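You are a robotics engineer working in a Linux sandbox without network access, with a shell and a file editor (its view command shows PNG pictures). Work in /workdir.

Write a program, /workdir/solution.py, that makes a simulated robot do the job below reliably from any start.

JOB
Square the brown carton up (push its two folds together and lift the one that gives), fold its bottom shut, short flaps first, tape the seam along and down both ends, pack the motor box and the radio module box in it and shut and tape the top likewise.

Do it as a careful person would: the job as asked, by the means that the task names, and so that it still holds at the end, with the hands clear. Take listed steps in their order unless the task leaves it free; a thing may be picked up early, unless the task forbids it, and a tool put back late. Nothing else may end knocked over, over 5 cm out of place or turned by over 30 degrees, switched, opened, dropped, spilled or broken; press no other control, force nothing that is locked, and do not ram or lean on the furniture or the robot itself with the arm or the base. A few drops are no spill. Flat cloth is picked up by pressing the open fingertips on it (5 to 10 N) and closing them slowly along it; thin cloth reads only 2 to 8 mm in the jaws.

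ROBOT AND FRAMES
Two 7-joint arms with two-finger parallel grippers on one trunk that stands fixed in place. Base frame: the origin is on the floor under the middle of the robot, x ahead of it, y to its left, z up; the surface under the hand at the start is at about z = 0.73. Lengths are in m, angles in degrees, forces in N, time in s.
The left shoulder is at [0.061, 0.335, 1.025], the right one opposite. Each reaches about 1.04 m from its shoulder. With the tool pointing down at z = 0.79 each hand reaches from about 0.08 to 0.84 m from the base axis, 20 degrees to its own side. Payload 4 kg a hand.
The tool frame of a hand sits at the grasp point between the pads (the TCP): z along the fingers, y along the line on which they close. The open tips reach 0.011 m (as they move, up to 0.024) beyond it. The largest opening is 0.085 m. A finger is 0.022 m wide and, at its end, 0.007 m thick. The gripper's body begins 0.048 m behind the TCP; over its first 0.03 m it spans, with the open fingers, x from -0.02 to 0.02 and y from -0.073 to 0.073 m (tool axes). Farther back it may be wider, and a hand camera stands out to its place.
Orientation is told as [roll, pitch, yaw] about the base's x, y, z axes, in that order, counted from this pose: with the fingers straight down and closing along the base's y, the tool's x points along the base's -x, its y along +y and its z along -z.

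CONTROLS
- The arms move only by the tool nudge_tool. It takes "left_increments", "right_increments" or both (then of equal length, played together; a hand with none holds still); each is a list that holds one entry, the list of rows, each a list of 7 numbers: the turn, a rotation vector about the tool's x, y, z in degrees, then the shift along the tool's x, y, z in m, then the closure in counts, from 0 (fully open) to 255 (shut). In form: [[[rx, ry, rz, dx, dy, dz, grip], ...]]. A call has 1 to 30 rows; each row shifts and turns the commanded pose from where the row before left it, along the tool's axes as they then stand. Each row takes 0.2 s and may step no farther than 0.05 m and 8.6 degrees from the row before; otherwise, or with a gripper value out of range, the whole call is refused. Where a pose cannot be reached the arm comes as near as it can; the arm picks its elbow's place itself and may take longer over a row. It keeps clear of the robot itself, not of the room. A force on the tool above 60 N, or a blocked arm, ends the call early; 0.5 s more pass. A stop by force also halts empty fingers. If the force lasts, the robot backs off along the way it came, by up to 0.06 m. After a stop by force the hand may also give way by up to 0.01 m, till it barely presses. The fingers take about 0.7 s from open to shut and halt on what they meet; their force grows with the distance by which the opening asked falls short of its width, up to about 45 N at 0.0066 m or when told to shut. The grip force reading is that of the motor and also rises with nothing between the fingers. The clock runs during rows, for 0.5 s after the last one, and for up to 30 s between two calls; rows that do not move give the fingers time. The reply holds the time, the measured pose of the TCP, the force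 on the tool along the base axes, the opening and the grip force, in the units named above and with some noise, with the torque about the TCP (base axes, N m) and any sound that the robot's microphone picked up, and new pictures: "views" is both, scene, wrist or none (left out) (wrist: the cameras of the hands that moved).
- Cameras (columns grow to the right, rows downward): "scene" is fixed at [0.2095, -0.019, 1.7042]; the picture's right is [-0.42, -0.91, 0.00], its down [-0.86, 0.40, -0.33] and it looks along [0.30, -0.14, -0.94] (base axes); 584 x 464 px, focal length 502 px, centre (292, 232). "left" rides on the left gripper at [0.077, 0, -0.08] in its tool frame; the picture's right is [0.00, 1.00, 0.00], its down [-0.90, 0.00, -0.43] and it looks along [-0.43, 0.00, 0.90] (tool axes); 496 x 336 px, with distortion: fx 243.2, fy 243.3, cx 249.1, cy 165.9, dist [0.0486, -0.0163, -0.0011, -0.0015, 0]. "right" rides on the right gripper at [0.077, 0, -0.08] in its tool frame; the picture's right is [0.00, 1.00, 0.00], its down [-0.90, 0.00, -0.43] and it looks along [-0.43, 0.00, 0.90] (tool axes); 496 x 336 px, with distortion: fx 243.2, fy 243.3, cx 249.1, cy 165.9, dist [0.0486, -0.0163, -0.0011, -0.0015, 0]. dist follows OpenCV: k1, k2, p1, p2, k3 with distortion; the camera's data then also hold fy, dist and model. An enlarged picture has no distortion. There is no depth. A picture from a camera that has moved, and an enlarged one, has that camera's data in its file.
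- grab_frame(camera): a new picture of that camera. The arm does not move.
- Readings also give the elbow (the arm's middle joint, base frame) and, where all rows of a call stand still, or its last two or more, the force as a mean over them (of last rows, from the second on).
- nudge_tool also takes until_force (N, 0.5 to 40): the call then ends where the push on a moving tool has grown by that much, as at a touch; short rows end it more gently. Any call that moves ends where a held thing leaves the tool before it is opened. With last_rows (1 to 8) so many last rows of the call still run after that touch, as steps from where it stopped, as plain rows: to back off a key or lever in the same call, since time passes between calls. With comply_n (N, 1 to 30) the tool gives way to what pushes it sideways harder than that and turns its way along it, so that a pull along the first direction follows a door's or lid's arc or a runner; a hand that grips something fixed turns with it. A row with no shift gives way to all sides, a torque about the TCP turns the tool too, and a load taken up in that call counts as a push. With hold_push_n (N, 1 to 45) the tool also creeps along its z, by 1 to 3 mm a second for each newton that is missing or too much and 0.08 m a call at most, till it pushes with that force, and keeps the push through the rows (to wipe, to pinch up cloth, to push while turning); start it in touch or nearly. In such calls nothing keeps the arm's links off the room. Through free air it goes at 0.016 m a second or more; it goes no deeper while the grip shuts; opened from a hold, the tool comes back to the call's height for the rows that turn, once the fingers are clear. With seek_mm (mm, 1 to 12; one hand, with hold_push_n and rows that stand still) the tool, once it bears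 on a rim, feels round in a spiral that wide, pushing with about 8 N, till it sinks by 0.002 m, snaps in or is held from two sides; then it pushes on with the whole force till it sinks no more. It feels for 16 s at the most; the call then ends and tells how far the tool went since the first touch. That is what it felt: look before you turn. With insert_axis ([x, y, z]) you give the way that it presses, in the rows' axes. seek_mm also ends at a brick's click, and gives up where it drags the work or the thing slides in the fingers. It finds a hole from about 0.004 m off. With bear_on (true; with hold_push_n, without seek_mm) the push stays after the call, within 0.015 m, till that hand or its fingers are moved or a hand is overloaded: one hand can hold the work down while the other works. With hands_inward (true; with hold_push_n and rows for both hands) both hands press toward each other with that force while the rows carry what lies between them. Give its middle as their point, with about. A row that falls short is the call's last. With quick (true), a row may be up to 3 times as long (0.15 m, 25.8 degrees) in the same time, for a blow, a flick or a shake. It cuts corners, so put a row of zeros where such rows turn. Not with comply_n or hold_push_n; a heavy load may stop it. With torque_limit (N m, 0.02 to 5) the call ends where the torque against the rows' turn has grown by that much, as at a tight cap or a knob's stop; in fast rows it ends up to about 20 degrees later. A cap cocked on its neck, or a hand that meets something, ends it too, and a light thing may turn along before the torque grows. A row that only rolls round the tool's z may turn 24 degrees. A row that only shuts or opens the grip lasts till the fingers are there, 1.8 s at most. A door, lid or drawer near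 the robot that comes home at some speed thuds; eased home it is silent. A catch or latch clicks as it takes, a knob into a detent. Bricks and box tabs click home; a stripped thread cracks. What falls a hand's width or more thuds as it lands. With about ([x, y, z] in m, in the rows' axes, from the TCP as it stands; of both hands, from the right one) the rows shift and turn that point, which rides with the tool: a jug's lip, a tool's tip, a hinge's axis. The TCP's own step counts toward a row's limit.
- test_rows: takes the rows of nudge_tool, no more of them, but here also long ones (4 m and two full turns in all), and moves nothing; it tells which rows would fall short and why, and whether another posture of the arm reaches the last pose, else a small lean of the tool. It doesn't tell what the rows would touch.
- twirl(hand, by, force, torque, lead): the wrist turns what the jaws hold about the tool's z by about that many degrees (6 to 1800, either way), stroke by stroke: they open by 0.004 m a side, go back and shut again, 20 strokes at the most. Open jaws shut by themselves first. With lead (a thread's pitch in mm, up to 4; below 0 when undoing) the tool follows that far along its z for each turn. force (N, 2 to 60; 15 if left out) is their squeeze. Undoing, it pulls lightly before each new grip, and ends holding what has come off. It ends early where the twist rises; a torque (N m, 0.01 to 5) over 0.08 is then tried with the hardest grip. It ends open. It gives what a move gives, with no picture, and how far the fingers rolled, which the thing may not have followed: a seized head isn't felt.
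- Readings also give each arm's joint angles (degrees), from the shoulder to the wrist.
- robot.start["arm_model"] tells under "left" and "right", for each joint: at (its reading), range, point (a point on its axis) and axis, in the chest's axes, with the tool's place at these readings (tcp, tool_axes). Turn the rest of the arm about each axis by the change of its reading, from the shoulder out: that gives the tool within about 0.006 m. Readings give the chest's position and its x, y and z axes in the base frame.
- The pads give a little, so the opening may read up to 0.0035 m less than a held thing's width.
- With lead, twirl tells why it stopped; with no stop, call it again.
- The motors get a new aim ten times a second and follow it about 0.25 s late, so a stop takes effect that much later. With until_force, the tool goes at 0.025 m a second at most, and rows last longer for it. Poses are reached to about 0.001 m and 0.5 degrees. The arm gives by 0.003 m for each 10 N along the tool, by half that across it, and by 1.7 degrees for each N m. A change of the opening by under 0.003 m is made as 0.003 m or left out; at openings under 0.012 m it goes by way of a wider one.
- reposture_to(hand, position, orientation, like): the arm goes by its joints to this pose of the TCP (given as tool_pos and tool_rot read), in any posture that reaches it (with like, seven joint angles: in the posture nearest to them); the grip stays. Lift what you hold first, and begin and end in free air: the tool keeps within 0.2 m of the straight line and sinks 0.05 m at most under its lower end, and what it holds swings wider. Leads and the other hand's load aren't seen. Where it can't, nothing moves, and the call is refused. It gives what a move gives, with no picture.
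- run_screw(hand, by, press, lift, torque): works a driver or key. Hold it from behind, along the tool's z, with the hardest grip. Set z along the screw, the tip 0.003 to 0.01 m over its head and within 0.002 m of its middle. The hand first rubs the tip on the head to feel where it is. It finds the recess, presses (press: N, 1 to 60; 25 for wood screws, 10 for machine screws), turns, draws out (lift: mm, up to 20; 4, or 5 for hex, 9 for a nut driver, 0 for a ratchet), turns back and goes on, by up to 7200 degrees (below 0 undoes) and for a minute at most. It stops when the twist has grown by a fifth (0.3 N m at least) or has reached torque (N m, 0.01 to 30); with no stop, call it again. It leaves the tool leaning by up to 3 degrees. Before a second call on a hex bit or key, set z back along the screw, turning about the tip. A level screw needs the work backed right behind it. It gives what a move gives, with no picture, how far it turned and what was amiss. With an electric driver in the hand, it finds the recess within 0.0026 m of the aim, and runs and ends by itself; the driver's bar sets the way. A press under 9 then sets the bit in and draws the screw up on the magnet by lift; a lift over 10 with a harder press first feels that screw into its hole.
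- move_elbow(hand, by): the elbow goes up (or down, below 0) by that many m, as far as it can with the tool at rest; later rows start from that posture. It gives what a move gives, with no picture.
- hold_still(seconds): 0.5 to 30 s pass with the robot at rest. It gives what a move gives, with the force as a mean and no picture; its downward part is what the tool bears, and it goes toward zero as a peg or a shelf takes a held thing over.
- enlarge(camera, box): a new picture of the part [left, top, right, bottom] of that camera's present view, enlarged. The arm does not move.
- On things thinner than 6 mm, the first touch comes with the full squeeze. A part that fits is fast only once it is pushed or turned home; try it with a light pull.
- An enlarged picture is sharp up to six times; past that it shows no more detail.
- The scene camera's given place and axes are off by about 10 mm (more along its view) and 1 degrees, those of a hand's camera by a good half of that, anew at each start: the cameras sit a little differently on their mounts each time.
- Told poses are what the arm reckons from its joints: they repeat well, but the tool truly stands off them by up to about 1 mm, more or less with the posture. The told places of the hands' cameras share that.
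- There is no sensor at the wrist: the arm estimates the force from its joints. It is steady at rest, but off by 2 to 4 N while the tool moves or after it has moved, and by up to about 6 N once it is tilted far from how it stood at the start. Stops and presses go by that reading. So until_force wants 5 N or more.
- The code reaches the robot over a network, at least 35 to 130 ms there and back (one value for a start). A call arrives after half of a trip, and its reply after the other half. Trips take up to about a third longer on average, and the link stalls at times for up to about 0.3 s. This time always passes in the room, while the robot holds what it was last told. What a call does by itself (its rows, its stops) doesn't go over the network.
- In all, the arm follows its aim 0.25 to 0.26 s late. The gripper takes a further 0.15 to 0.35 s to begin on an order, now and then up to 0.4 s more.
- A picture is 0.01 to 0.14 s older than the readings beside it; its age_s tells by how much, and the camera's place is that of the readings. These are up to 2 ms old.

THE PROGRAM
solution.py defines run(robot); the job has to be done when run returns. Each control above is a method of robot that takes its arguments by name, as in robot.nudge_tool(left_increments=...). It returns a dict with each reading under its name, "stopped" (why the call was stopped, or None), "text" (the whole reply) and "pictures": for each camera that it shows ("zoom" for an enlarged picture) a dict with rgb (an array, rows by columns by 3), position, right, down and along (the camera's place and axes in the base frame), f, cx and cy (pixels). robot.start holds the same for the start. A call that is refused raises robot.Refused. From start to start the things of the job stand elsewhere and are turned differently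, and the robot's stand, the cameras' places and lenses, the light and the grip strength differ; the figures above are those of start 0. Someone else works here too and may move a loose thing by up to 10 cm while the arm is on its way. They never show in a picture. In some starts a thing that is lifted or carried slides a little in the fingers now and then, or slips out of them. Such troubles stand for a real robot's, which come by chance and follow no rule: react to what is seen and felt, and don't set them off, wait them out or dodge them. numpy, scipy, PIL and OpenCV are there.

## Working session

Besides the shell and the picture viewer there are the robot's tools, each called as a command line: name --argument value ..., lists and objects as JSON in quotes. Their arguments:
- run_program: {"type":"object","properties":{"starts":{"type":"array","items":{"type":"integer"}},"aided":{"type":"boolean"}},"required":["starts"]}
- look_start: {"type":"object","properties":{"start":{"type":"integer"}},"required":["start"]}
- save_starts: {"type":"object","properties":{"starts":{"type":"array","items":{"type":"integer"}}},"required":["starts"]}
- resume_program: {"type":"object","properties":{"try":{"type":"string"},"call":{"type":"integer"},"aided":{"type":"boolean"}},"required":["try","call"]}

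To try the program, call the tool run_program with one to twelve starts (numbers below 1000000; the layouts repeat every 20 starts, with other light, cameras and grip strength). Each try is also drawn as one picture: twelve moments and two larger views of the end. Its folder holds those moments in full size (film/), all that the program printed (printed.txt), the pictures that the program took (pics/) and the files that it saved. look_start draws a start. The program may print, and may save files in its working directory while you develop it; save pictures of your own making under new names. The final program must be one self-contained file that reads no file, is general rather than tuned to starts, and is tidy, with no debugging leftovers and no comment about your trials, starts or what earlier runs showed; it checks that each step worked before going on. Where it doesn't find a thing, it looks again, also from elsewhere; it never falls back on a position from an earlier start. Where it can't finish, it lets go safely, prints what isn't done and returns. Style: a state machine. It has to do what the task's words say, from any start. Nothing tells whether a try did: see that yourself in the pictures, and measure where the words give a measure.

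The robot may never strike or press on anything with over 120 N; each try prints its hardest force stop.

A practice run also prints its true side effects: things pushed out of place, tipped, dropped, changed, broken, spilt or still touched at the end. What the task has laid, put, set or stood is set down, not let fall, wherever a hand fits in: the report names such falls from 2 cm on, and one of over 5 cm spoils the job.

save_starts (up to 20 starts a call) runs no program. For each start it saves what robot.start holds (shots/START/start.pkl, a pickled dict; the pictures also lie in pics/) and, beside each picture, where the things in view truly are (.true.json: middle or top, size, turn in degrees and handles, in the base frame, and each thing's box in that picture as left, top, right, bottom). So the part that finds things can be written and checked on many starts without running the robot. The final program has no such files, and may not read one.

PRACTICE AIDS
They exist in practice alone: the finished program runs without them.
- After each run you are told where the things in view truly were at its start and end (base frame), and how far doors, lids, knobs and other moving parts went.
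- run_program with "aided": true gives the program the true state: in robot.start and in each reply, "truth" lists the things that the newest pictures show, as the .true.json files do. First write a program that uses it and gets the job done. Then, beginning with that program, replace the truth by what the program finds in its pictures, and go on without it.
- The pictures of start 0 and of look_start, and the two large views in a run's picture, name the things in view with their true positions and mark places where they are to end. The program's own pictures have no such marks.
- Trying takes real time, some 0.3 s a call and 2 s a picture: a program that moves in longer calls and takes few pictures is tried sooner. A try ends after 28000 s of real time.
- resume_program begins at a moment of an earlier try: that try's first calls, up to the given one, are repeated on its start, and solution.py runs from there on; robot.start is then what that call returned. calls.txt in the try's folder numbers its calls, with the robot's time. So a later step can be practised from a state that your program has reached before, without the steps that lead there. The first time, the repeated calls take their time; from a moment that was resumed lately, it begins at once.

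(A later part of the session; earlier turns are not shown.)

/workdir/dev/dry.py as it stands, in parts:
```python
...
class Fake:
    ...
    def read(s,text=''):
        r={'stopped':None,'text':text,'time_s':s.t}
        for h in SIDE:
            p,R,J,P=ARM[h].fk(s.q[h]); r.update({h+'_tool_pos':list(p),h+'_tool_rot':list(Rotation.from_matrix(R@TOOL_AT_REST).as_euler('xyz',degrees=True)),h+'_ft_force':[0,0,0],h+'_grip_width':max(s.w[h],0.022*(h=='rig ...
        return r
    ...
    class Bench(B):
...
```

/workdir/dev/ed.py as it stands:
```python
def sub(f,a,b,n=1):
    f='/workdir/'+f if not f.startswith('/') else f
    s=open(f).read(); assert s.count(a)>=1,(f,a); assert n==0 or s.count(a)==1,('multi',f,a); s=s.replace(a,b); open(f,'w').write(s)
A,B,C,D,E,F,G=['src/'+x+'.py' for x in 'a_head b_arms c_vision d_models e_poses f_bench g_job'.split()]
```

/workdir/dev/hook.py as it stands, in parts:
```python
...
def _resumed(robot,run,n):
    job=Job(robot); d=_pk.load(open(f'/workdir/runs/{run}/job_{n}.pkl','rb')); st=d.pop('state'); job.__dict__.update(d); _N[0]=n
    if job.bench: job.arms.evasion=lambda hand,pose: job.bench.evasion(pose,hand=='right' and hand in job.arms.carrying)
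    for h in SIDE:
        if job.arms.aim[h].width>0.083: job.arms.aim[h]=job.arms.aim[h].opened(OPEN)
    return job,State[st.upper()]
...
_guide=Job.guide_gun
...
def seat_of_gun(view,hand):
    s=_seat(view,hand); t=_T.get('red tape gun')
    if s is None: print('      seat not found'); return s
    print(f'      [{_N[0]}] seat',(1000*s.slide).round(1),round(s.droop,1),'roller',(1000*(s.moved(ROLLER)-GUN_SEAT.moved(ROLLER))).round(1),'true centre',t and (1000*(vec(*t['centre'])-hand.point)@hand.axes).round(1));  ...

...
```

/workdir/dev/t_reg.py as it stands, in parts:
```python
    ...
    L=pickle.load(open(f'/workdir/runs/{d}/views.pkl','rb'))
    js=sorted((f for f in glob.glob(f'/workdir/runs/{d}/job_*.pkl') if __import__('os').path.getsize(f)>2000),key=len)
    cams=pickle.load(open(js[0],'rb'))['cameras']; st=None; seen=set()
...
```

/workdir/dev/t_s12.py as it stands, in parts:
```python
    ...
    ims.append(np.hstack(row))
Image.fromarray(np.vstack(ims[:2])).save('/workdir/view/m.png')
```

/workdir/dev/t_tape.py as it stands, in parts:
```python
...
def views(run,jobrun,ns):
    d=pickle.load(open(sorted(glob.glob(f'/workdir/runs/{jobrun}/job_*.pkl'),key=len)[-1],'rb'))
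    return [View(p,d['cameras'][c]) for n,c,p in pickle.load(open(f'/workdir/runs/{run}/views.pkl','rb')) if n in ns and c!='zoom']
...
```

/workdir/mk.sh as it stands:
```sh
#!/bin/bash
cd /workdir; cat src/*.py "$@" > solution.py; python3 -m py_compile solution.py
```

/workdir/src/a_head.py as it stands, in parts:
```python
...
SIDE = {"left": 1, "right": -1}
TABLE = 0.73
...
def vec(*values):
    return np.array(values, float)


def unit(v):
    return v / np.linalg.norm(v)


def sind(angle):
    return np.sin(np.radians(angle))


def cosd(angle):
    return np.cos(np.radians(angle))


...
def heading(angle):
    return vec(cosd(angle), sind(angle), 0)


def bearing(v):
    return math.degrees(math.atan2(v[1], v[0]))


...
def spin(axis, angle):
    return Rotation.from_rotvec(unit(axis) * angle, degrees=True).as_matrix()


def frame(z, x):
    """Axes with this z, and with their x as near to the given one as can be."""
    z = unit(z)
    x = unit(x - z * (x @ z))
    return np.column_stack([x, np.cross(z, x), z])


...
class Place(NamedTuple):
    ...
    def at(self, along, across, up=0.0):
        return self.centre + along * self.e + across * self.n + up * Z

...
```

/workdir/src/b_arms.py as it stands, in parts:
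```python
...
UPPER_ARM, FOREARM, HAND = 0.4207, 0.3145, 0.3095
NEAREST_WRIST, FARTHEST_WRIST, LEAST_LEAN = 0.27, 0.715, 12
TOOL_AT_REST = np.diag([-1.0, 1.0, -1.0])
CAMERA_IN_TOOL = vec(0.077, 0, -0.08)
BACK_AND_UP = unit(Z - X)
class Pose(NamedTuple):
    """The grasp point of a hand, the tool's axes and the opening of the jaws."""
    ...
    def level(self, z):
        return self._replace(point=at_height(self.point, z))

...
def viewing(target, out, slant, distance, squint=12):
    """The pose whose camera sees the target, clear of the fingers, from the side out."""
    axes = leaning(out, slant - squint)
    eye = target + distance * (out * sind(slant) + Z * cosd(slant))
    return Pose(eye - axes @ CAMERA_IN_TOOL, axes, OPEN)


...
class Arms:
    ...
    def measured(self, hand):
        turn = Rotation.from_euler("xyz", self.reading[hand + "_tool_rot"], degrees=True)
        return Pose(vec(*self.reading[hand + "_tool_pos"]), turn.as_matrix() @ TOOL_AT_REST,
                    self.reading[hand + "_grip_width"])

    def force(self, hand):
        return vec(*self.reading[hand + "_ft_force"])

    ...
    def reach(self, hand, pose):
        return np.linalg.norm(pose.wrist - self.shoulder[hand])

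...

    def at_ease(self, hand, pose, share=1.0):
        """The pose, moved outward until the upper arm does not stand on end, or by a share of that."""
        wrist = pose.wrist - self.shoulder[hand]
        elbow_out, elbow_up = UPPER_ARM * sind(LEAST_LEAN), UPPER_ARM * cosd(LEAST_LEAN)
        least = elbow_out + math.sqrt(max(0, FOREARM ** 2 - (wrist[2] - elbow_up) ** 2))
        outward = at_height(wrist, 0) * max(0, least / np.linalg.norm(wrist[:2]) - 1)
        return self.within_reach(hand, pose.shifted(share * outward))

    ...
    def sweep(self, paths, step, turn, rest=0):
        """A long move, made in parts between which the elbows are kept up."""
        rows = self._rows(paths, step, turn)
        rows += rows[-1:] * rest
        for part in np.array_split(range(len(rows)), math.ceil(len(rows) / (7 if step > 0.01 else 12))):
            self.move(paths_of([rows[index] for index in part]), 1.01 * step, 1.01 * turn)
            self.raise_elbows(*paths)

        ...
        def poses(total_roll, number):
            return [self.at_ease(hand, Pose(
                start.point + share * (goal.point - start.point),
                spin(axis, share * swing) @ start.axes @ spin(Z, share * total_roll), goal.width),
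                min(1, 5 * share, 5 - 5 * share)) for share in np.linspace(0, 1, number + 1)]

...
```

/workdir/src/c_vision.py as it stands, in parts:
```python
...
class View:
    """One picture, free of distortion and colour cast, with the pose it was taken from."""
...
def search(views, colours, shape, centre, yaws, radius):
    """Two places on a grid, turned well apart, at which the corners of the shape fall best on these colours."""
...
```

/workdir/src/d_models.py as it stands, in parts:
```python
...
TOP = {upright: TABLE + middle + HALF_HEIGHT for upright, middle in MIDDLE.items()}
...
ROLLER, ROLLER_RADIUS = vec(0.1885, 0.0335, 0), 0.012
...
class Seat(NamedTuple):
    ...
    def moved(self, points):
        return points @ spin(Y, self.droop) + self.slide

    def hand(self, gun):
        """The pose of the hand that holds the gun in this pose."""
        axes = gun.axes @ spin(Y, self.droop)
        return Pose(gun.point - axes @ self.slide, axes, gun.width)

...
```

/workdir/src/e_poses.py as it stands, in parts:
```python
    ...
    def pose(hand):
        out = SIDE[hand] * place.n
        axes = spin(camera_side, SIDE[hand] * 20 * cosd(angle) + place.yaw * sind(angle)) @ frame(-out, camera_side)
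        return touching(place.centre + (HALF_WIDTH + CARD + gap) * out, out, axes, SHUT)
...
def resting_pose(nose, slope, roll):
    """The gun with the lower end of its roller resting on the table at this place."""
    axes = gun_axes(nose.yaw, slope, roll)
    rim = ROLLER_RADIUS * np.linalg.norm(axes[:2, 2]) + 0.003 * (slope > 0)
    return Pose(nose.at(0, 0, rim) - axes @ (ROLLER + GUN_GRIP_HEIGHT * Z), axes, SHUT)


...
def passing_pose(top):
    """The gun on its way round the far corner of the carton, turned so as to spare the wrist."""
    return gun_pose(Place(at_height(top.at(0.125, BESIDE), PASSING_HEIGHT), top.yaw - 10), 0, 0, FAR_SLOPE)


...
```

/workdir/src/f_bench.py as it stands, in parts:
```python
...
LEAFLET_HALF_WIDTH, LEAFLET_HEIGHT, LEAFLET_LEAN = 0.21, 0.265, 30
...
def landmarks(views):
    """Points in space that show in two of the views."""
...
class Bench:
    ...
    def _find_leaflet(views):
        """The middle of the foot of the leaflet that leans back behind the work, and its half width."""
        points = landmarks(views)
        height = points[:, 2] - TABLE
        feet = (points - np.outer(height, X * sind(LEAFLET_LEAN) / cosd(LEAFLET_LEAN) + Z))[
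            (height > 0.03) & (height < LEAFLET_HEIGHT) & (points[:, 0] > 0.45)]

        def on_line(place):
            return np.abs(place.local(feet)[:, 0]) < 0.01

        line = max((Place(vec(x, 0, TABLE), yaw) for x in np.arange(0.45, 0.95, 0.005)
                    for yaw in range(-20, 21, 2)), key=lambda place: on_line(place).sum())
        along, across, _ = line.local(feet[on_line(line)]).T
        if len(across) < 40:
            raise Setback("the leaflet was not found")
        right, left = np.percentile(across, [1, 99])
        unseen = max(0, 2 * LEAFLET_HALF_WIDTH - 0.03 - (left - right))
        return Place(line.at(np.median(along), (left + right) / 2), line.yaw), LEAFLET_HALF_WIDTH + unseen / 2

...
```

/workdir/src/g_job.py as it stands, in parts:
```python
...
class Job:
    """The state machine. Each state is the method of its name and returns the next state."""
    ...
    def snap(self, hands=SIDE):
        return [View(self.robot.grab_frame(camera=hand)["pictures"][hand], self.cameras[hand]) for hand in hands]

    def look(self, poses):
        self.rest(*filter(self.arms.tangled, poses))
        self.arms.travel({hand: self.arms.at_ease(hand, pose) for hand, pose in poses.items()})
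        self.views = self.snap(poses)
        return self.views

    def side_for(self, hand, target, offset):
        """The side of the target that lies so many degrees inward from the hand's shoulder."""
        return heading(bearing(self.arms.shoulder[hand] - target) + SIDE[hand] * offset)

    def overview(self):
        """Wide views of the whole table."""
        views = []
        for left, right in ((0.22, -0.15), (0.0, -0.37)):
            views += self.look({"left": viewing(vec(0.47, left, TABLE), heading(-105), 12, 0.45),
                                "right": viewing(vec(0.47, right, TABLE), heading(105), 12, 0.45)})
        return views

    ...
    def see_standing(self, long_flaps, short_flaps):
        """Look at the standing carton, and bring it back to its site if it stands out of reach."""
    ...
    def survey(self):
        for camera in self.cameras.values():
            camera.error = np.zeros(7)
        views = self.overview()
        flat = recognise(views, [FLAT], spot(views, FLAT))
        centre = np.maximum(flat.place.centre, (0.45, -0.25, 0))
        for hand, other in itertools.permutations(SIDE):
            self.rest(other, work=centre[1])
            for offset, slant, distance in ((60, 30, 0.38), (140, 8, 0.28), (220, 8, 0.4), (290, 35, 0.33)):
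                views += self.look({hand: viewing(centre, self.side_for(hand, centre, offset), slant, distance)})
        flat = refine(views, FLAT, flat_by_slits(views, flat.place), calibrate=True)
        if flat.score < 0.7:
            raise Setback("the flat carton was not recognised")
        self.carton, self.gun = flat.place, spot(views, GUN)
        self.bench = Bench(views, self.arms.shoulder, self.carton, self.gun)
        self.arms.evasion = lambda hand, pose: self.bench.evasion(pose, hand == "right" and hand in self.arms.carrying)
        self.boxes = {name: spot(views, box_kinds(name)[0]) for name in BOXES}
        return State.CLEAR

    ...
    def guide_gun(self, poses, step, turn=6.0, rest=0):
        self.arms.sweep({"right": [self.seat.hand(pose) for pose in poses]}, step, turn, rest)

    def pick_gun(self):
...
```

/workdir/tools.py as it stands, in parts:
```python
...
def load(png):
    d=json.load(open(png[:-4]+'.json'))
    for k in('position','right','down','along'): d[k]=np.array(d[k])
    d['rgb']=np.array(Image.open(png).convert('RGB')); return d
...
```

```bash
cd /workdir; for d in runs/082_* runs/084_*; do echo "$d: $(grep -E '\] seat' $d/log.txt | sed -E 's/.*seat \[[^]]*\] *([-0-9.]+) roller.*/\1/' | tr '\n' ' ') | $(grep -o 'site.*' $d/log.txt|head -1) | $(grep -c setback $d/log.txt)"; done; grep -n "GUN_SEAT\b" src/d_models.py | head; sed -n '/^class Seat/,/^def seat_of_gun/p' src/d_models.py; sed -n '/^def seat_of_gun/,/^$/p' src/d_models.py; grep -n "^ROLL\|^GUN_" src/*.py
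```

```text
runs/082_start24: -10.8 -6.6 -7.3 -11.5 -6.6 -8.0  | site [ 0.46 -0.08] 14 0.028 | 0
runs/082_start25: -11.0 -10.1 -10.9 -10.8 -12.4 -13.2  | site [ 0.45 -0.05] 17 0.03 | 1
runs/082_start29: -11.5 -10.1 -12.2 -12.2 -9.4 -11.8  | site [0.49 0.06] 14 0.038 | 0
runs/082_start31: -9.3 -6.9 -8.4 -11.5 -6.3 -7.7  | site [ 0.49 -0.08] 11 0.031 | 0
runs/082_start33: -11.1 -4.4 -3.5 -11.5 -7.0 -7.7  | site [ 0.48 -0.01] 14 0.029 | 0
runs/082_start36: -10.2 -8.0 -10.0 -11.3 -9.6 -10.9  | site [0.48 0.06] 14 0.031 | 0
runs/082_start37: -10.8 -3.4 -3.7 -3.3  | site [ 0.45 -0.05] 17 0.03 | 9
runs/082_start39: -10.1 -10.6 -13.2 -10.7 -10.1 -12.2  | site [ 0.48 -0.03] 14 0.031 | 2
runs/084_start20: -10.3 -8.2 -11.5 -11.1 -7.9 -12.4  | site [ 0.51 -0.13] 5 0.029 | 1
runs/084_start21: -10.6 -11.4 -12.5 -11.6 -8.4 -10.8  | site [ 0.45 -0.15] 8 0.016 | 1
runs/084_start27: -12.7 -12.6 -11.9 -11.7 -7.1 -6.0  | site [0.43 0.16] 4 0.002 | 0
runs/084_start28: -10.7 -9.2 -8.3 -9.8 -7.2 -9.5 -10.5 -4.2 -3.9  | site [ 0.47 -0.17] 5 0.02 | 1
runs/084_start32: -10.2 -11.0 -12.6 -11.0 -12.4 -16.1  | site [0.48 0.03] 14 0.03 | 0
runs/084_start37: -11.4 -6.3 -5.9 -11.8 -6.9 -9.0 -10.9 -5.7 -8.0  | site [ 0.44 -0.06] 17 0.024 | 1
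runs/084_start38: -11.4 -4.4  | site [ 0.48 -0.13] 8 0.024 | 26
runs/084_start43: -10.8 -5.4 -11.9 -6.0 -0.5 -10.8 -5.8  | site [0.42 0.04] 20 0.002 | 8
199:GUN_SEAT = Seat(vec(-0.006, 0, 0.001), -12)
209:    values, score = max((fit([view], GUN.colours, solids, vec(*GUN_SEAT.slide + slide * X, GUN_SEAT.droop + droop),
class Seat(NamedTuple):
    """How the gun sits in the hand: how far it has slid, and by what angle its nose has drooped."""
    slide: np.ndarray
    droop: float

    def moved(self, points):
        return points @ spin(Y, self.droop) + self.slide

    def hand(self, gun):
        """The pose of the hand that holds the gun in this pose."""
        axes = gun.axes @ spin(Y, self.droop)
        return Pose(gun.point - axes @ self.slide, axes, gun.width)

    def near(self, other):
        return np.linalg.norm(self.slide - other.slide) < 0.012 and abs(self.droop - other.droop) < 8


# Pads that lie aslant on the front end of the handle let the roller press hardest.
GUN_SEAT = Seat(vec(-0.006, 0, 0.001), -12)


def seat_of_gun(view, hand):
def seat_of_gun(view, hand):
    """The gun's seat, if it shows in a view from the camera of the hand that holds it in this pose."""
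    shape = [(solid - GUN_GRIP_HEIGHT * Z) * (1, -1, -1) for solid in gun_shape()]

src/d_models.py:14:GUN_GRIP_HEIGHT, GUN_HANDLE_WIDTH = 0.029, 0.02
src/d_models.py:15:ROLL, ROLL_RADIUS = vec(0.083, -0.028, 0), 0.055
src/d_models.py:16:ROLLER, ROLLER_RADIUS = vec(0.1885, 0.0335, 0), 0.012
src/d_models.py:199:GUN_SEAT = Seat(vec(-0.006, 0, 0.001), -12)
src/f_bench.py:13:GUN_BALLS = np.array([(*GUN_SEAT.moved(ROLL), ROLL_RADIUS + 0.005), (*GUN_SEAT.moved(ROLLER), 0.03)])
src/g_job.py:22:GUN_OPENING = 0.05
```

```bash
cd /workdir; cat > dev/x.py <<'E'
def experiment(robot):
    job,st=_resumed(robot,'084_start38',194); a=job.arms
    g=Job.guide_gun
    def slow(self,poses,step,*p,**k):
        for i in range(0,len(poses),3):
            _guide(self,poses[i:i+3],step,*p,**k)
            h=a.measured('right'); print('  part',i,'of',len(poses),'F',a.force('right').round(1),'M',(vec(*a.reading['right_moment'])@h.axes).round(2),'roller z',round(1000*((h.point+h.axes@self.seat.moved(ROLLER))[2]-TABLE)),'y_z',h.axes[2,1].round(2),'grip',a.reading['right_grasp_force'],h.width)
            seat_of_gun(*self.snap(['right']),h)
    Job.guide_gun=slow
    job.see_standing([45,90,0],[70]); job.pick_gun()
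    top=job.carton.level(TOP[False])
    job.guide_gun([passing_pose(top)],0.02)
    a.robot.hold_still(seconds=10); seat_of_gun(*job.snap(['right']),a.measured('right'))
E
./mk.sh dev/hook.py dev/x.py
```

```text
(no output)
```

resume_program --try "084_start38" --call 194 --aided true

```text
start 38: the program ran to its end; ended at 431 s after 48 calls; force stops 0; side effects: tape gun is still touched; picture: runs/085_start38/film.png
truly, at the start (base frame, m): motor box middle [0.429, -0.096, 0.75], turned 27.0 degrees; brown carton inside top [0.321, -0.336, 0.803], turned -69.0 degrees; radio module box middle [0.55, 0.053, 0.746], turned 142.0 degrees; brown carton back bottom flap middle [0.332, -0.482, 0.741], turned to 0.0 degrees (shut 90.0, open 0.0); brown carton back wall middle [0.41, -0.452, 0.741], turned to 178.0 degrees (shut 90.0, open 0.0); brown carton front bottom flap middle [0.282, -0.351, 0.732], turned to 0.0 degrees (shut 90.0, open 0.0); brown carton back top flap middle [0.489, -0.422, 0.741], turned to 0.0 degrees (shut 90.0, open 0.0); brown carton left bottom flap middle [0.275, -0.321, 0.738], turned to 0.0 degrees (shut 90.0, open 0.0); brown carton left wall middle [0.35, -0.293, 0.738], turned to 2.0 degrees (shut 90.0, open 0.0); brown carton front top flap middle [0.439, -0.291, 0.732], turned to 0.0 degrees (shut 90.0, open 0.0); brown carton left top flap middle [0.424, -0.264, 0.738], turned to 0.0 degrees (shut 90.0, open 0.0); folded orange t-shirt middle [0.39, 0.268, 0.761], turned -89.0 degrees; red tape gun middle [0.56, -0.624, 0.759], turned 15.0 degrees; folded orange t-shirt middle [0.393, 0.272, 0.74], turned -91.0 degrees
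truly, at the end (base frame, m): brown carton middle [0.476, -0.057, 0.849], turned -174.0 degrees; motor box middle [0.571, 0.452, 0.75], turned 0.0 degrees; brown carton inside top [0.483, -0.128, 0.891], turned -174.0 degrees; radio module box middle [0.571, 0.332, 0.746], turned 180.0 degrees; red tape gun middle [0.646, -0.239, 0.994], turned 32.0 degrees; brown carton back bottom flap middle [0.485, -0.177, 0.925], turned to 39.8 degrees (shut 90.0, open 0.0); brown carton left bottom flap middle [0.548, -0.12, 0.895], turned to 87.3 degrees (shut 90.0, open 0.0); brown carton left wall middle [0.583, -0.117, 0.849], turned to 88.5 degrees (shut 90.0, open 0.0); brown carton back wall middle [0.488, -0.2, 0.849], turned to 91.5 degrees (shut 90.0, open 0.0); brown carton front bottom flap middle [0.478, -0.08, 0.924], turned to 40.4 degrees (shut 90.0, open 0.0); carton leaflet middle [0.76, -0.241, 0.863], turned -87.0 degrees; brown carton right bottom flap middle [0.416, -0.136, 0.895], turned to 87.2 degrees (shut 90.0, open 0.0); brown carton left top flap middle [0.583, -0.117, 0.769], turned to 0.0 degrees (shut 90.0, open 0.0); folded orange t-shirt middle [0.39, 0.268, 0.761], turned -89.0 degrees; brown carton right wall middle [0.381, -0.139, 0.849], turned to 88.5 degrees (shut 90.0, open 0.0); folded orange t-shirt middle [0.393, 0.272, 0.74], turned -91.0 degrees
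truly, parts that move: brown carton back bottom flap turns from 90 (shut) to 0 (open) degrees: 0 at the start, 0 to 81.2 on the way, 39.8 at the end; brown carton back wall turns from 90 (shut) to 0 (open) degrees: 178 at the start, 45 to 178 on the way, 91.5 at the end; brown carton front bottom flap turns from 90 (shut) to 0 (open) degrees: 0 at the start, 0 to 82 on the way, 40.4 at the end; brown carton back top flap turns from 90 (shut) to 0 (open) degrees: 0 at the start, -0.8 to 0.6 on the way, -0.3 at the end; brown carton left bottom flap turns from 90 (shut) to 0 (open) degrees: 0 at the start, 0 to 112.3 on the way, 87.3 at the end; brown carton left wall turns from 90 (shut) to 0 (open) degrees: 2 at the start, 2 to 135 on the way, 88.5 at the end; brown carton front top flap turns from 90 (shut) to 0 (open) degrees: 0 at the start, 0 to 2 on the way, 1.4 at the end; brown carton left top flap turns from 90 (shut) to 0 (open) degrees: 0 at the start, 0 to 0 on the way, 0 at the end
```

```bash
cd /workdir; grep -E "part|seat" runs/085_start38/log.txt | cut -c1-140
```

```text
      [215] seat [-5.2  0.8  2.4] -11.8 roller [0.9 0.8 1.9] true centre [ 42.8 -18.3  -7.7]
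  part 0 of 29 F [-1.2 -0.2 -2.9] M [-0.    0.02  0.11] roller z 32 y_z 0.0 grip 23.9 0.022
      [217] seat [-4.2  1.3  2.5] -11.3 roller [2.3 1.3 3.9] true centre [ 42.9 -17.6  -6.9]
  part 3 of 29 F [-0.7 -1.  -2.1] M [-0.01  0.17  0.04] roller z 32 y_z -0.0 grip 23.7 0.022
      [219] seat [-4.5  1.6  2.7] -11.5 roller [1.9 1.6 3.3] true centre [ 42.6 -17.8  -6.9]
  part 6 of 29 F [-1.1  0.7 -2.8] M [-0.19 -0.08 -0.  ] roller z 33 y_z -0.0 grip 24.1 0.022
      [221] seat [-3.9  1.1  2.1] -11.0 roller [2.8 1.1 4.4] true centre [ 43.2 -18.   -7.3]
  part 9 of 29 F [-0.6 -0.1 -1.7] M [-0.03  0.14 -0.01] roller z 33 y_z -0.0 grip 23.6 0.022
      [223] seat [-4.5  1.6  2.7] -11.3 roller [2.  1.6 4.1] true centre [ 43.2 -17.1  -7.3]
  part 12 of 29 F [-1.9  0.7 -1.5] M [-0.29  0.11  0.08] roller z 34 y_z -0.17 grip 24.0 0.022
      [225] seat [-4.3  1.3  2. ] -10.0 roller [2.9 1.3 7.3] true centre [ 43.5 -18.2  -7.2]
  part 15 of 29 F [-0.5  1.8 -3.6] M [-0.38 -0.    0.04] roller z 35 y_z -0.42 grip 23.6 0.022
      [227] seat [-4.2  1.4  2.8] -9.8 roller [3.2 1.4 8.8] true centre [ 43.3 -17.3  -6. ]
  part 18 of 29 F [-0.7 -0.1 -3. ] M [-0.31  0.15  0.16] roller z 33 y_z -0.62 grip 24.0 0.022
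      [229] seat [-3.1  1.2  2.6] -9.2 roller [ 4.6  1.2 10.6] true centre [ 44.7 -17.7  -5.2]
  part 21 of 29 F [-1.   1.5 -4.6] M [-0.2  -0.07  0.2 ] roller z 28 y_z -0.77 grip 23.7 0.022
      [231] seat [-2.3  0.9  2.5] -7.5 roller [ 6.2  0.9 16.2] true centre [ 45.2 -17.2  -4.3]
  part 24 of 29 F [ 0.6  2.3 -7.6] M [-0.07 -0.45  0.26] roller z 23 y_z -0.86 grip 23.5 0.022
      [233] seat [-2.1  1.2  1.6] -5.5 roller [ 7.2  1.2 21.7] true centre [ 46.2 -17.2  -3.5]
  part 27 of 29 F [ 0.   1.  -7.5] M [ 0.04 -0.15  0.15] roller z 40 y_z -0.82 grip 23.7 0.022
      [235] seat [-2.1  0.9  1.6] -5.2 roller [ 7.3  0.9 22.8] true centre [ 46.1 -17.3  -3.8]
  part 0 of 1 F [ 0.7  2.  -7.6] M [-0.22 -0.1   0.05] roller z 120 y_z -0.17 grip 23.9 0.022
      [240] seat [-1.9  1.   1.2] -5.5 roller [ 7.3  1.  21.4] true centre [ 45.9 -17.4  -3.8]
      [242] seat [-1.9  0.9  1.4] -5.6 roller [ 7.3  0.9 21.1] true centre [ 45.7 -17.5  -4.7]
```

```bash
cd /workdir; for d in runs/07[6-9]_* runs/08[0-4]_*; do s=${d##*start}; l=$(grep -h "edge 0" $d/log.txt 2>/dev/null | head -1 | sed 's/cloth.*site/site/'); [ -n "$l" ] && echo "$((s%20)) $s $l"; done | sort -n | cut -c1-120; grep -h setback runs/084_start2[0178]/log.txt runs/084_start37/log.txt | cut -c1-150; sed -n '/^class View/,/^class Patch/p' src/c_vision.py | head -90
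```

```text
0 20    edge 0.290 leaflet [ 0.728 -0.277] -4 0.215 site [ 0.51 -0.13] 5 0.029
1 1    edge 0.194 leaflet [ 0.621 -0.235] -6 0.213 site [ 0.44 -0.14] 11 0.012
1 21    edge 0.190 leaflet [ 0.62  -0.238] -6 0.211 site [ 0.45 -0.15] 8 0.016
2 2    edge 0.338 leaflet [ 0.757 -0.24 ] 8 0.233 site [ 0.49 -0.03] 14 0.037
3 3    edge 0.194 leaflet [ 0.622 -0.101] -10 0.212 site [ 0.45 -0.14] 11 0.022
3 43    edge 0.194 leaflet [ 0.612 -0.173] -10 0.282 site [0.42 0.04] 20 0.002
4 24    edge 0.242 leaflet [ 0.691 -0.286] 4 0.214 site [ 0.46 -0.08] 14 0.028
5 25    edge 0.242 leaflet [ 0.629 -0.032] 10 0.21 site [ 0.45 -0.05] 17 0.03
6 6    edge 0.194 leaflet [ 0.666 -0.162] 2 0.21 site [0.46 0.  ] 17 0.029
7 27    edge 0.194 leaflet [ 0.545 -0.163] 0 0.244 site [0.43 0.16] 4 0.002
8 28    edge 0.238 leaflet [ 0.625 -0.234] -4 0.253 site [ 0.47 -0.17] 5 0.02
8 8    edge 0.238 leaflet [ 0.628 -0.22 ] -2 0.239 site [ 0.45 -0.14] 11 0.021
9 29    edge 0.338 leaflet [0.736 0.023] 6 0.211 site [0.49 0.06] 14 0.038
11 31    edge 0.290 leaflet [ 0.725 -0.296] -4 0.211 site [ 0.49 -0.08] 11 0.031
12 12    edge 0.294 leaflet [ 0.757 -0.043] 4 0.214 site [0.48 0.01] 14 0.03
12 32    edge 0.290 leaflet [ 0.754 -0.044] 4 0.214 site [0.48 0.03] 14 0.03
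13 33    edge 0.290 leaflet [ 0.724 -0.122] -10 0.247 site [ 0.48 -0.01] 14 0.029
14 14    edge 0.242 leaflet [0.647 0.012] 10 0.249 site [0.46 0.06] 17 0.029
16 36    edge 0.246 leaflet [ 0.692 -0.023] 4 0.214 site [0.48 0.06] 14 0.031
17 37    edge 0.290 leaflet [0.56  0.154] 20 0.21 site [ 0.45 -0.05] 17 0.03
17 37    edge 0.290 leaflet [0.581 0.068] 16 0.226 site [ 0.44 -0.06] 17 0.024
18 38    edge 0.194 leaflet [ 0.66  -0.249] 4 0.25 site [ 0.48 -0.13] 8 0.024
19 39    edge 0.290 leaflet [ 0.733 -0.26 ] -2 0.212 site [ 0.48 -0.03] 14 0.031
setback: a thing slipped out of the fingers
setback: the radio module box is not in the fingers
setback: the tape did not take hold
setback: an arm was stopped: stopped in row 1 (right hand): the arm was blocked (upper arm on something outside); the commanded pose is now the measur
class View:
    """One picture, free of distortion and colour cast, with the pose it was taken from."""

    def __init__(self, picture, camera):
        self.camera = camera
        self.focal = vec(picture["f"], picture.get("fy", picture["f"]))
        self.middle = vec(picture["cx"], picture["cy"]) - 0.5
        self.position = vec(*picture["position"])
        self.axes = frame(vec(*picture["along"]), vec(*picture["right"]))
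        matrix = np.vstack([np.column_stack([np.diag(self.focal), self.middle]), Z])
        rgb = cv2.undistort(picture["rgb"], matrix, vec(*picture.get("dist", [0] * 5)))
        self.rgb = (rgb.astype(np.float32) + 4) / camera.white
        self.size = vec(*rgb.shape[1::-1])
        smooth = cv2.GaussianBlur(self.rgb, (0, 0), 0.8)
        self.chroma = -np.diff(np.log(smooth), axis=2)
        self.light = smooth.mean(axis=2)
        fingers = (np.abs(self.chroma).max(axis=2) < 0.14) & (self.light < 0.5)
        fingers[:int(0.58 * len(rgb))] = False
        self.hidden = cv2.dilate((fingers | (rgb.max(axis=2) == 0)).astype(np.uint8), np.ones((5, 5)))

    def mask(self, colours):
        found = np.zeros(self.light.shape, bool)
        for colour in colours:
            low, high = np.transpose(COLOURS[colour])
            found |= ((self.chroma > low) & (self.chroma < high)).all(axis=2)
        found = cv2.morphologyEx((found & (self.light > 0.1)).astype(np.uint8), cv2.MORPH_OPEN, np.ones((3, 3)))
        if colours[0] in LABELLED:
            for contour in contours_of(found):
                cv2.fillConvexPoly(found, cv2.convexHull(contour), 1)
        return found

    def _true(self):
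        error = self.camera.error
        return self.position + self.axes @ error[:3], turned(self.axes, error[3:6])

    def project(self, points):
        position, axes = self._true()
        seen = (points - position) @ axes
        return seen[..., :2] / np.maximum(seen[..., 2:], 0.01) * self.focal + self.middle

    def rays(self, pixels):
        position, axes = self._true()
        return position, np.column_stack([(pixels - self.middle) / self.focal, np.ones(len(pixels))]) @ axes.T

    def on_level(self, pixels, z):
        position, rays = self.rays(pixels)
        return position + rays * (z - position[2]) / np.minimum(rays[:, 2:], -0.01)

    def sample(self, image, pixels, outside=0.0):
        """Values of an image at these pixels, which may lie between its own."""
        grid = pixels.reshape(-1, pixels.shape[-2], 2).astype(np.float32)
        values = cv2.remap(image.astype(np.float32), grid, None, cv2.INTER_LINEAR, borderValue=outside)
        return values.reshape(pixels.shape[:-1] + image.shape[2:])

    def patches(self, colours, z):
        """Middle and area, on the level z, of each patch of these colours, largest first."""
        found = []
        for contour in contours_of(self.mask(colours)):
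            rim = self.on_level(contour[:, 0].astype(float), z)[:, :2].astype(np.float32)
            moments = cv2.moments(rim)
            if moments["m00"] > 1e-4 and np.abs(rim).max() < 1.3:
                found.append(Patch(moments["m00"], vec(moments["m10"] / moments["m00"],
                                                       moments["m01"] / moments["m00"], z), rim))
        return sorted(found, key=lambda patch: -patch.area)


class Patch(NamedTuple):
```

```bash
cd /workdir; head -20 dev/t_flat.py | cut -c1-220; grep -n -B3 -A6 "blocked" runs/084_start{28,37}/log.txt | cut -c1-250 | head -30
```

```text
import re,time
exec(open('/workdir/dev/t_tape.py').read().split("def show")[0])
for d in args:
    L=pickle.load(open(f'/workdir/runs/{d}/views.pkl','rb')); cams=pickle.load(open(f'/workdir/runs/{d}/job_0.pkl','rb'))['cameras']
    vs=[View(p,cams[c]) for k,c,p in L[:4]]
    m=re.search(r'saw flat carton \[(.*?)\] (\S+) .*? q=(\S+) moved \d+ err \[(.*?)\] (\S+)',open(f'/workdir/runs/{d}/log.txt').read())
    f=lambda s: np.array(s.split(),float); T=f(m[1])-f(m[4])/1000; Ty=float(m[2])-float(m[5])
    t=time.time(); p=spot(vs,FLAT); g=search(vs,FLAT.colours,FLAT.shape(),p.centre,FLAT.yaws,0.13); s=recognise(vs,[FLAT],p)
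    print(d,[((1000*(x.centre[:2]-T)).round(),round(wrap(x.yaw-Ty,180))) for x in g],(1000*(s.place.centre[:2]-T)).round(1),round(wrap(s.place.yaw-Ty),1),round(s.score,2),m[3],round(time.time()-t))
runs/084_start37/log.txt-63-        [245] roller [42.  1. 11.] 80 FR [ 5.   2.4 -2.6] Mz -0.22 FL [-0. -2. 10.] w 0.022 J6 97 rip
runs/084_start37/log.txt-64-      [252] run_gun l lag [-0. -1. 10.] F [-4. -2. 17.]
runs/084_start37/log.txt-65-        [257] roller [-103.    0.    5.] 23 FR [ 4.8  2.5 -2.4] Mz -0.86 FL [-4. -2. 17.] w 0.0224 J6 75 rip rip rip rip rip rip rip rip
runs/084_start37/log.txt:66:      [258] stop: stopped in row 1 (right hand): the arm was blocked (upper arm on something outside); the commanded pose is now the measured one
runs/084_start37/log.txt-67-      at [('tape', 1552), ('run_gun', 1642), ('swing', 1610)] (array([ 0.442, -0.001,  0.914]), [23, 24, -4, 112, -44, 29, -96]) (array([ 0.178, -0.122,  1.005]), [-51, 61, -46, 142, -41, 53, 46])
runs/084_start37/log.txt:68:setback: an arm was stopped: stopped in row 1 (right hand): the arm was blocked (upper arm on something outside); the commanded pose is now the measured one
runs/084_start37/log.txt-69-      [259] return_gun r lag [-0. -0. -1.] F [  3.   2. -10.]
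runs/084_start37/log.txt-70-      [260] heard: snap
runs/084_start37/log.txt-71-        [264] roller [  19. -125. -130.] 35 FR [ 2.8  2.6 -8.6] Mz 0.19 FL [-2. -2.  4.] w 0.022 J6 94 snap
runs/084_start37/log.txt-72-      [266] seat [-1.8  0.5  0.3] -5.9 roller [ 7.3  0.5 19.3] true centre [ 45.  -17.5  -5.3]
runs/084_start37/log.txt-73-        [273] roller [ 183. -469. -136.] 2 FR [ 0.9 -0.  -4.9] Mz -0.14 FL [-2. -4.  1.] w 0.022 J6 51 
runs/084_start37/log.txt-74-tape the seam
```

```bash
cd /workdir; cat > dev/t_swivel.py <<'E'
import glob
exec(open('/workdir/dev/t_tape.py').read().split("def show")[0])
out=[]
for f in sum((sorted(glob.glob(f'/workdir/runs/{a}*/rows.pkl')) for a in args),[]):
    R=pickle.load(open(f,'rb'))
    for n,before,rows,after,stop in R:
        if 'right' in rows[0]:
            p=Pose(*rows[-1]['right']); w=p.wrist-vec(0.061,-0.335,1.025)
            if np.linalg.norm(w)>0.3: continue
            def sw(q,w):
                e=vec(sind(q[1])*cosd(q[0]),sind(q[1])*sind(q[0]),cosd(q[1])); return bearing(e@frame(w,Z))
            b=before['right']; w0=Pose(*b[0]).wrist-vec(0.061,-0.335,1.025)
            out.append((np.linalg.norm(w),sw(b[1],w0),sw(after['right'],w),after['right'][3],len(rows),w[2],bearing(w),f.split('/')[3],n))
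out.sort()
for lo in np.arange(0.22,0.3,0.005):
    s=[o for o in out if lo<=o[0]<lo+0.005]
    if s: d=np.array([o[2]-o[1] for o in s]); print(f'{lo:.3f} n={len(s)} J4 {np.mean([o[3] for o in s]):.0f} dswivel pct',np.percentile(d,[0,10,50,90,100]).round(0),'after',np.percentile([o[2] for o in s],[0,50,100]).round(0))
for o in out:
    if abs(o[2]-o[1])>9: print(*[round(float(x),3) if not isinstance(x,str) else x for x in o])
E
python3 dev/t_swivel.py 081 082 084 | cut -c1-120 | head -70
```

```text
0.220 n=2 J4 145 dswivel pct [19. 21. 32. 43. 46.] after [ 83. 102. 122.]
0.225 n=7 J4 145 dswivel pct [ 2. 12. 25. 47. 49.] after [ 33. 108. 115.]
0.230 n=5 J4 145 dswivel pct [-0.  0.  4. 34. 41.] after [ 54. 105. 115.]
0.235 n=6 J4 145 dswivel pct [ 0.  1. 10. 31. 33.] after [16. 31. 65.]
0.240 n=3 J4 145 dswivel pct [ 1.  1.  2. 19. 23.] after [ 8. 10. 34.]
0.245 n=3 J4 143 dswivel pct [-2. -2.  1.  6.  7.] after [13. 19. 40.]
0.250 n=13 J4 143 dswivel pct [-4. -0.  0.  1.  2.] after [10. 13. 17.]
0.255 n=12 J4 142 dswivel pct [-0.  1.  1.  1.  2.] after [ 5. 15. 32.]
0.260 n=9 J4 141 dswivel pct [-5. -3.  1.  3.  7.] after [ 8. 13. 23.]
0.265 n=39 J4 141 dswivel pct [-3. -0.  4. 10. 14.] after [  1.  16. 102.]
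0.270 n=15 J4 139 dswivel pct [-0.  0.  1.  1.  6.] after [ 6. 13. 20.]
0.275 n=27 J4 138 dswivel pct [-4. -2.  1.  2.  3.] after [ 1. 12. 99.]
0.280 n=23 J4 137 dswivel pct [-3. -3.  0.  1.  8.] after [ 5. 11. 15.]
0.285 n=26 J4 136 dswivel pct [-3. -2.  0.  1. 11.] after [-1. 10. 21.]
0.290 n=25 J4 136 dswivel pct [-15.  -3.  -1.   1.   2.] after [ -1.  11. 111.]
0.295 n=26 J4 135 dswivel pct [-2. -1.  0.  1.  2.] after [ 0. 10. 15.]
0.212 45.757 57.073 144.9 8.0 -0.056 -0.313 084_start43 251.0
0.215 76.527 62.9 145.0 13.0 -0.088 -0.858 084_start43 417.0
0.215 18.245 97.983 145.0 9.0 -0.056 0.302 084_start43 415.0
0.216 115.012 124.39 145.0 4.0 -0.008 0.73 084_start43 263.0
0.219 75.155 92.788 144.9 4.0 -0.008 1.315 084_start43 427.0
0.221 75.255 121.51 144.8 4.0 -0.01 1.426 084_start43 428.0
0.222 64.431 83.115 144.4 4.0 0.008 -35.037 084_start38 257.0
0.225 65.025 86.735 144.4 5.0 0.019 -34.815 084_start38 258.0
0.226 80.787 105.291 145.1 12.0 -0.085 0.112 084_start43 257.0
0.228 81.724 115.019 145.0 8.0 -0.084 0.426 084_start43 259.0
0.228 59.215 107.826 145.0 10.0 -0.064 1.029 084_start43 255.0
0.229 13.368 32.634 142.9 9.0 -0.055 -23.522 084_start37 258.0
0.23 64.786 110.497 145.1 9.0 -0.067 1.339 084_start43 419.0
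0.231 82.564 105.254 144.8 4.0 -0.083 1.019 084_start43 423.0
0.233 12.914 53.732 145.1 9.0 -0.054 -34.821 084_start38 254.0
0.236 12.935 45.835 145.1 11.0 -0.031 2.117 084_start43 249.0
0.239 8.321 37.166 144.6 8.0 -0.086 -10.393 082_start33 285.0
0.24 10.267 25.278 144.4 8.0 -0.088 -24.44 084_start37 345.0
0.241 10.352 33.67 144.4 8.0 -0.09 -3.269 081_start6 253.0
0.269 66.147 75.719 142.1 3.0 -0.024 -34.029 084_start38 265.0
0.269 65.914 75.942 142.1 3.0 -0.023 -34.083 084_start38 272.0
0.269 65.914 75.942 142.2 3.0 -0.023 -34.083 084_start38 271.0
0.269 65.813 75.95 141.9 3.0 -0.023 -34.113 084_start38 277.0
0.269 65.944 75.815 142.2 3.0 -0.023 -34.097 084_start38 269.0
0.269 65.785 76.067 142.0 3.0 -0.022 -34.146 084_start38 279.0
0.269 65.799 75.937 142.1 3.0 -0.023 -34.127 084_start38 275.0
0.269 66.063 76.124 142.1 3.0 -0.022 -34.161 084_start38 264.0
0.269 65.735 76.061 142.0 3.0 -0.022 -34.159 084_start38 280.0
0.269 65.768 75.931 142.0 3.0 -0.023 -34.14 084_start38 276.0
0.269 65.809 75.917 142.1 3.0 -0.023 -34.154 084_start38 274.0
0.269 65.85 75.796 142.2 3.0 -0.023 -34.138 084_start38 270.0
0.269 65.998 75.673 142.2 3.0 -0.024 -34.126 084_start38 267.0
0.269 65.982 75.674 142.2 3.0 -0.024 -34.134 084_start38 266.0
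0.269 65.637 76.041 142.0 3.0 -0.022 -34.203 084_start38 282.0
0.269 65.607 76.018 142.0 3.0 -0.022 -34.264 084_start38 281.0
0.269 64.618 78.527 143.1 4.0 -0.013 -34.855 084_start38 262.0
0.269 64.684 79.071 143.5 4.0 -0.012 -34.877 084_start38 261.0
0.289 9.341 20.533 136.9 8.0 -0.188 52.334 084_start27 614.0
0.29 66.685 51.745 143.7 30.0 -0.182 -34.338 084_start38 259.0
0.291 110.965 95.867 137.1 30.0 -0.186 1.518 084_start43 429.0
```

```bash
cd /workdir; cat > dev/t_leaf.py <<'E'
import re,time
exec(open('/workdir/dev/t_tape.py').read().split("def show")[0])
ims=[]
for d in args:
    L=pickle.load(open(f'/workdir/runs/{d}/views.pkl','rb'))
    import glob
    js=sorted(glob.glob(f'/workdir/runs/{d}/job_*.pkl'),key=lambda s:int(re.search(r'job_(\d+)',s)[1])); n1=int(re.search(r'job_(\d+)',js[1])[1])
    J=pickle.load(open(js[1],'rb')); cams=J['cameras']; b=J['bench']
    vs=[View(p,cams[c]) for k,c,p in L if k<=n1]
    P=landmarks(vs); im=np.full((260,420,3),255,np.uint8)
    f=lambda x,y:(int(210-350*y),int(260-350*(x-0.3)))
    h=P[:,2]-TABLE
    for p,hh in zip(P,h):
        if 0.03<hh<0.265: cv2.circle(im,f(p[0]-hh*0.577,p[1]),1,(int(255-hh*900),0,int(hh*900)),-1)
    cv2.line(im,f(*b.leaflet.at(0,b.leaflet_half_width)[:2]),f(*b.leaflet.at(0,-b.leaflet_half_width)[:2]),(0,200,0),1)
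    cv2.putText(im,d+f' {len(vs)}',(5,250),0,0.5,(0,0,0)); ims.append(im)
cv2.imwrite('/workdir/view/m.png',np.vstack([np.hstack(ims[i:i+3]) for i in range(0,len(ims),3)]))
E
python3 dev/t_leaf.py 084_start43 084_start38 084_start37 082_start37 084_start28 082_start33
```

```text
(no output)
```

View /workdir/view/m.png

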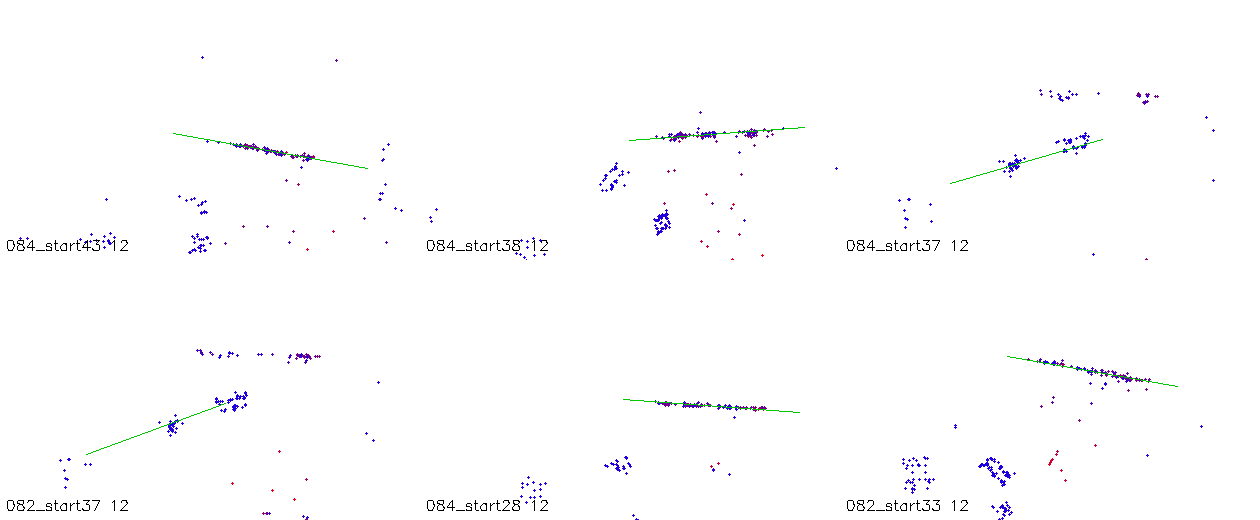

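```bash
cd /workdir; cat > /tmp/e.py <<'E'
exec(open('/workdir/dev/ed.py').read())
sub(E,'''    rim = ROLLER_RADIUS * np.linalg.norm(axes[:2, 2]) + 0.003 * (slope > 0)
''','''    rim = ROLLER_RADIUS * np.linalg.norm(axes[:2, 2]) + np.interp(roll, [0, 25, 55], [0.002, -0.001, -0.004]) * (slope > 0)
''')
sub(B,'''    def at_ease(self''','''    def swung_clear(self, hand, pose, pivot):
        """The pose, turned a little about the pivot where the arm would else fold to its end."""
        lever = np.cross(pose.wrist - pivot, unit(pose.wrist - self.shoulder[hand]))
        angle = math.degrees((TIGHTEST_WRIST - self.reach(hand, pose)) / np.linalg.norm(lever))
        turn = spin(lever, np.clip(angle, 0, 8))
        return Pose(pivot + turn @ (pose.point - pivot), turn @ pose.axes, pose.width)

    def at_ease(self''')
sub(B,'''NEAREST_WRIST, FARTHEST_WRIST, LEAST_LEAN = 0.27, 0.715, 12
''','''NEAREST_WRIST, FARTHEST_WRIST, LEAST_LEAN = 0.27, 0.715, 12
TIGHTEST_WRIST = 0.252  # with the wrist any nearer to the shoulder, the arm throws its elbow out
''')
sub(G,'''        self.arms.sweep({"right": [self.seat.hand(pose) for pose in poses]}, step, turn, rest)
''','''        path = [self.arms.swung_clear("right", self.seat.hand(pose), pose.point + pose.axes @ ROLLER) for pose in poses]
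        self.arms.sweep({"right": path}, step, turn, rest)
''')
sub(G,'''        views = self.overview()
        flat = recognise''','''        views, backdrop = self.overview(), []
        flat = recognise''')
sub(G,'''                views += self.look({hand: viewing(centre, self.side_for(hand, centre, offset), slant, distance)})
''','''                views += self.look({hand: viewing(centre, self.side_for(hand, centre, offset), slant, distance)})
            for side in (165, 130):
                backdrop += self.look({hand: viewing(vec(0.74, centre[1] + 0.1, 0.84), heading(SIDE[hand] * side), 45, 0.45)})
''')
sub(G,'Bench(views, self.arms.shoulder','Bench(views + backdrop, self.arms.shoulder')
sub(F,'(height > 0.03) & (height < LEAFLET_HEIGHT)','(height > 0.055) & (height < LEAFLET_HEIGHT)')
E
python3 /tmp/e.py; cat dev/dry.py | head -60 | cut -c1-200
```

```text
"""kinematic dry run: python3 dev/dry.py [-v] [-r seed] layouts..."""
import sys,io,contextlib,inspect,warnings; warnings.simplefilter("ignore")
_argv=sys.argv[1:]; sys.argv=sys.argv[:1]
exec(open('/workdir/dev/ik.py').read().split("if __name__")[0])
VERB='-v' in _argv; SEED=int(_argv[_argv.index('-r')+1]) if '-r' in _argv else None
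def truth(i):
    T={}
    for f in glob.glob(f'/workdir/shots/{i}/pics/*.true.json'):
        for t in json.load(open(f))['things']:
            if t['name']=='folded orange t-shirt' and t['centre'][2]<0.75: continue
            T[t['name']]=t
    for f in glob.glob(f'/workdir/runs/04[45]_start{i}/log.pkl'):
        for x in pickle.load(open(f,'rb')):
            for t in things(x[3] or []):
                if t['name']=='folded orange t-shirt' and t['centre'][2]<0.75: continue
                T.setdefault(t['name'],t)
    return T
def seg(a,b,n): return a+np.linspace(0,1,n)[:,None]*(b-a)
def body(h,q,gun):
    tcp,R,J,P=ARM[h].fk(q); pose=Pose(tcp,R,0)
    links=np.vstack([np.column_stack([seg(P[1],P[3],8),np.full(8,0.05)]),np.column_stack([seg(P[3],P[5],7),np.full(7,0.045)]),np.column_stack([seg(P[5],tcp-0.13*R[:,2],4),np.full(4,0.045)])])
    hand=balls_of(pose,np.array([(0,0,0,0.02),(0,0.045,-0.06,0.022),(0,-0.045,-0.06,0.022),(0.077,0,-0.08,0.025)]))
    if gun: hand=np.vstack([hand,balls_of(pose,np.array([(*GUN_SEAT.moved(ROLL),0.05),(*GUN_SEAT.moved(ROLLER),0.02)]))])
    return links,hand
class Fake:
    class Refused(Exception): pass
    def __init__(s,i):
        s.start=FakeRobot(i).start; s.q={h:vec(*s.start[h+'_joint angles']) for h in SIDE}; s.cmd={h:ARM[h].fk(s.q[h])[:2] for h in SIDE}; s.w={h:OPEN for h in SIDE}; s.t=0; s.notes={}; s.job=None; s.
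        s.start=dict(s.start,**s.read()); s.hold=None
    def read(s,text=''):
        r={'stopped':None,'text':text,'time_s':s.t}
        for h in SIDE:
            p,R,J,P=ARM[h].fk(s.q[h]); r.update({h+'_tool_pos':list(p),h+'_tool_rot':list(Rotation.from_matrix(R@TOOL_AT_REST).as_euler('xyz',degrees=True)),h+'_ft_force':[0,0,0],h+'_grip_width':max(s
        return r
    def where(s):
        f=sys._getframe(); out=[]
        while f:
            if 'g_job' in f.f_code.co_filename and f.f_code.co_name not in('run','<lambda>','see','look','see_carton'): out.append(f'{f.f_code.co_name}:{f.f_lineno}')
            if f.f_code.co_name=='travel': out.append('T')
            f=f.f_back
        return ('U.' if s.job.upright else '')+'/'.join(out[::-1])
    def note(s,w,what,v,worse=min):
        k=(w,what); s.notes[k]=worse(s.notes.get(k,v),v)
    def check(s,w,hands):
        B={h:body(h,s.q[h],h=='right' and h in s.job.arms.carrying) for h in SIDE}; A={h:np.vstack(B[h]) for h in SIDE}
        d=(np.linalg.norm(A['left'][:,None,:3]-A['right'][None,:,:3],axis=2)-A['left'][:,3:]-A['right'][:,3]).min()
        if d<0.015: s.note(w,'arms',round(d*1000))
        for h in hands:
            q=s.q[h]; L,H=B[h]; n=h[0]
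            if q[5]<5: s.note(w,n+'J6',round(q[5]))
            if q[5]>116.5: s.note(w,n+'J6hi',round(q[5]),max)
            if q[3]<12: s.note(w,n+'J4lo',round(q[3]))
            if q[3]>144: s.note(w,n+'J4hi',round(q[3]),max)
            if q[1]<-10: s.note(w,n+'J2',round(q[1]))
            for j in(0,2,4,6):
                if abs(q[j])>(168 if j>2 else 125): s.note(w,f'{n}J{j+1}',round(abs(q[j])),max)
            if L[7,2]<0.98: s.note(w,n+'elbow',round(L[7,2],2))
            d=(L[:,2]-L[:,3]).min()-TABLE
            if d<0.02: s.note(w,n+'table',round(d*1000))
            d=(A[h][:,1]-A[h][:,3]).min()-s.wall
```

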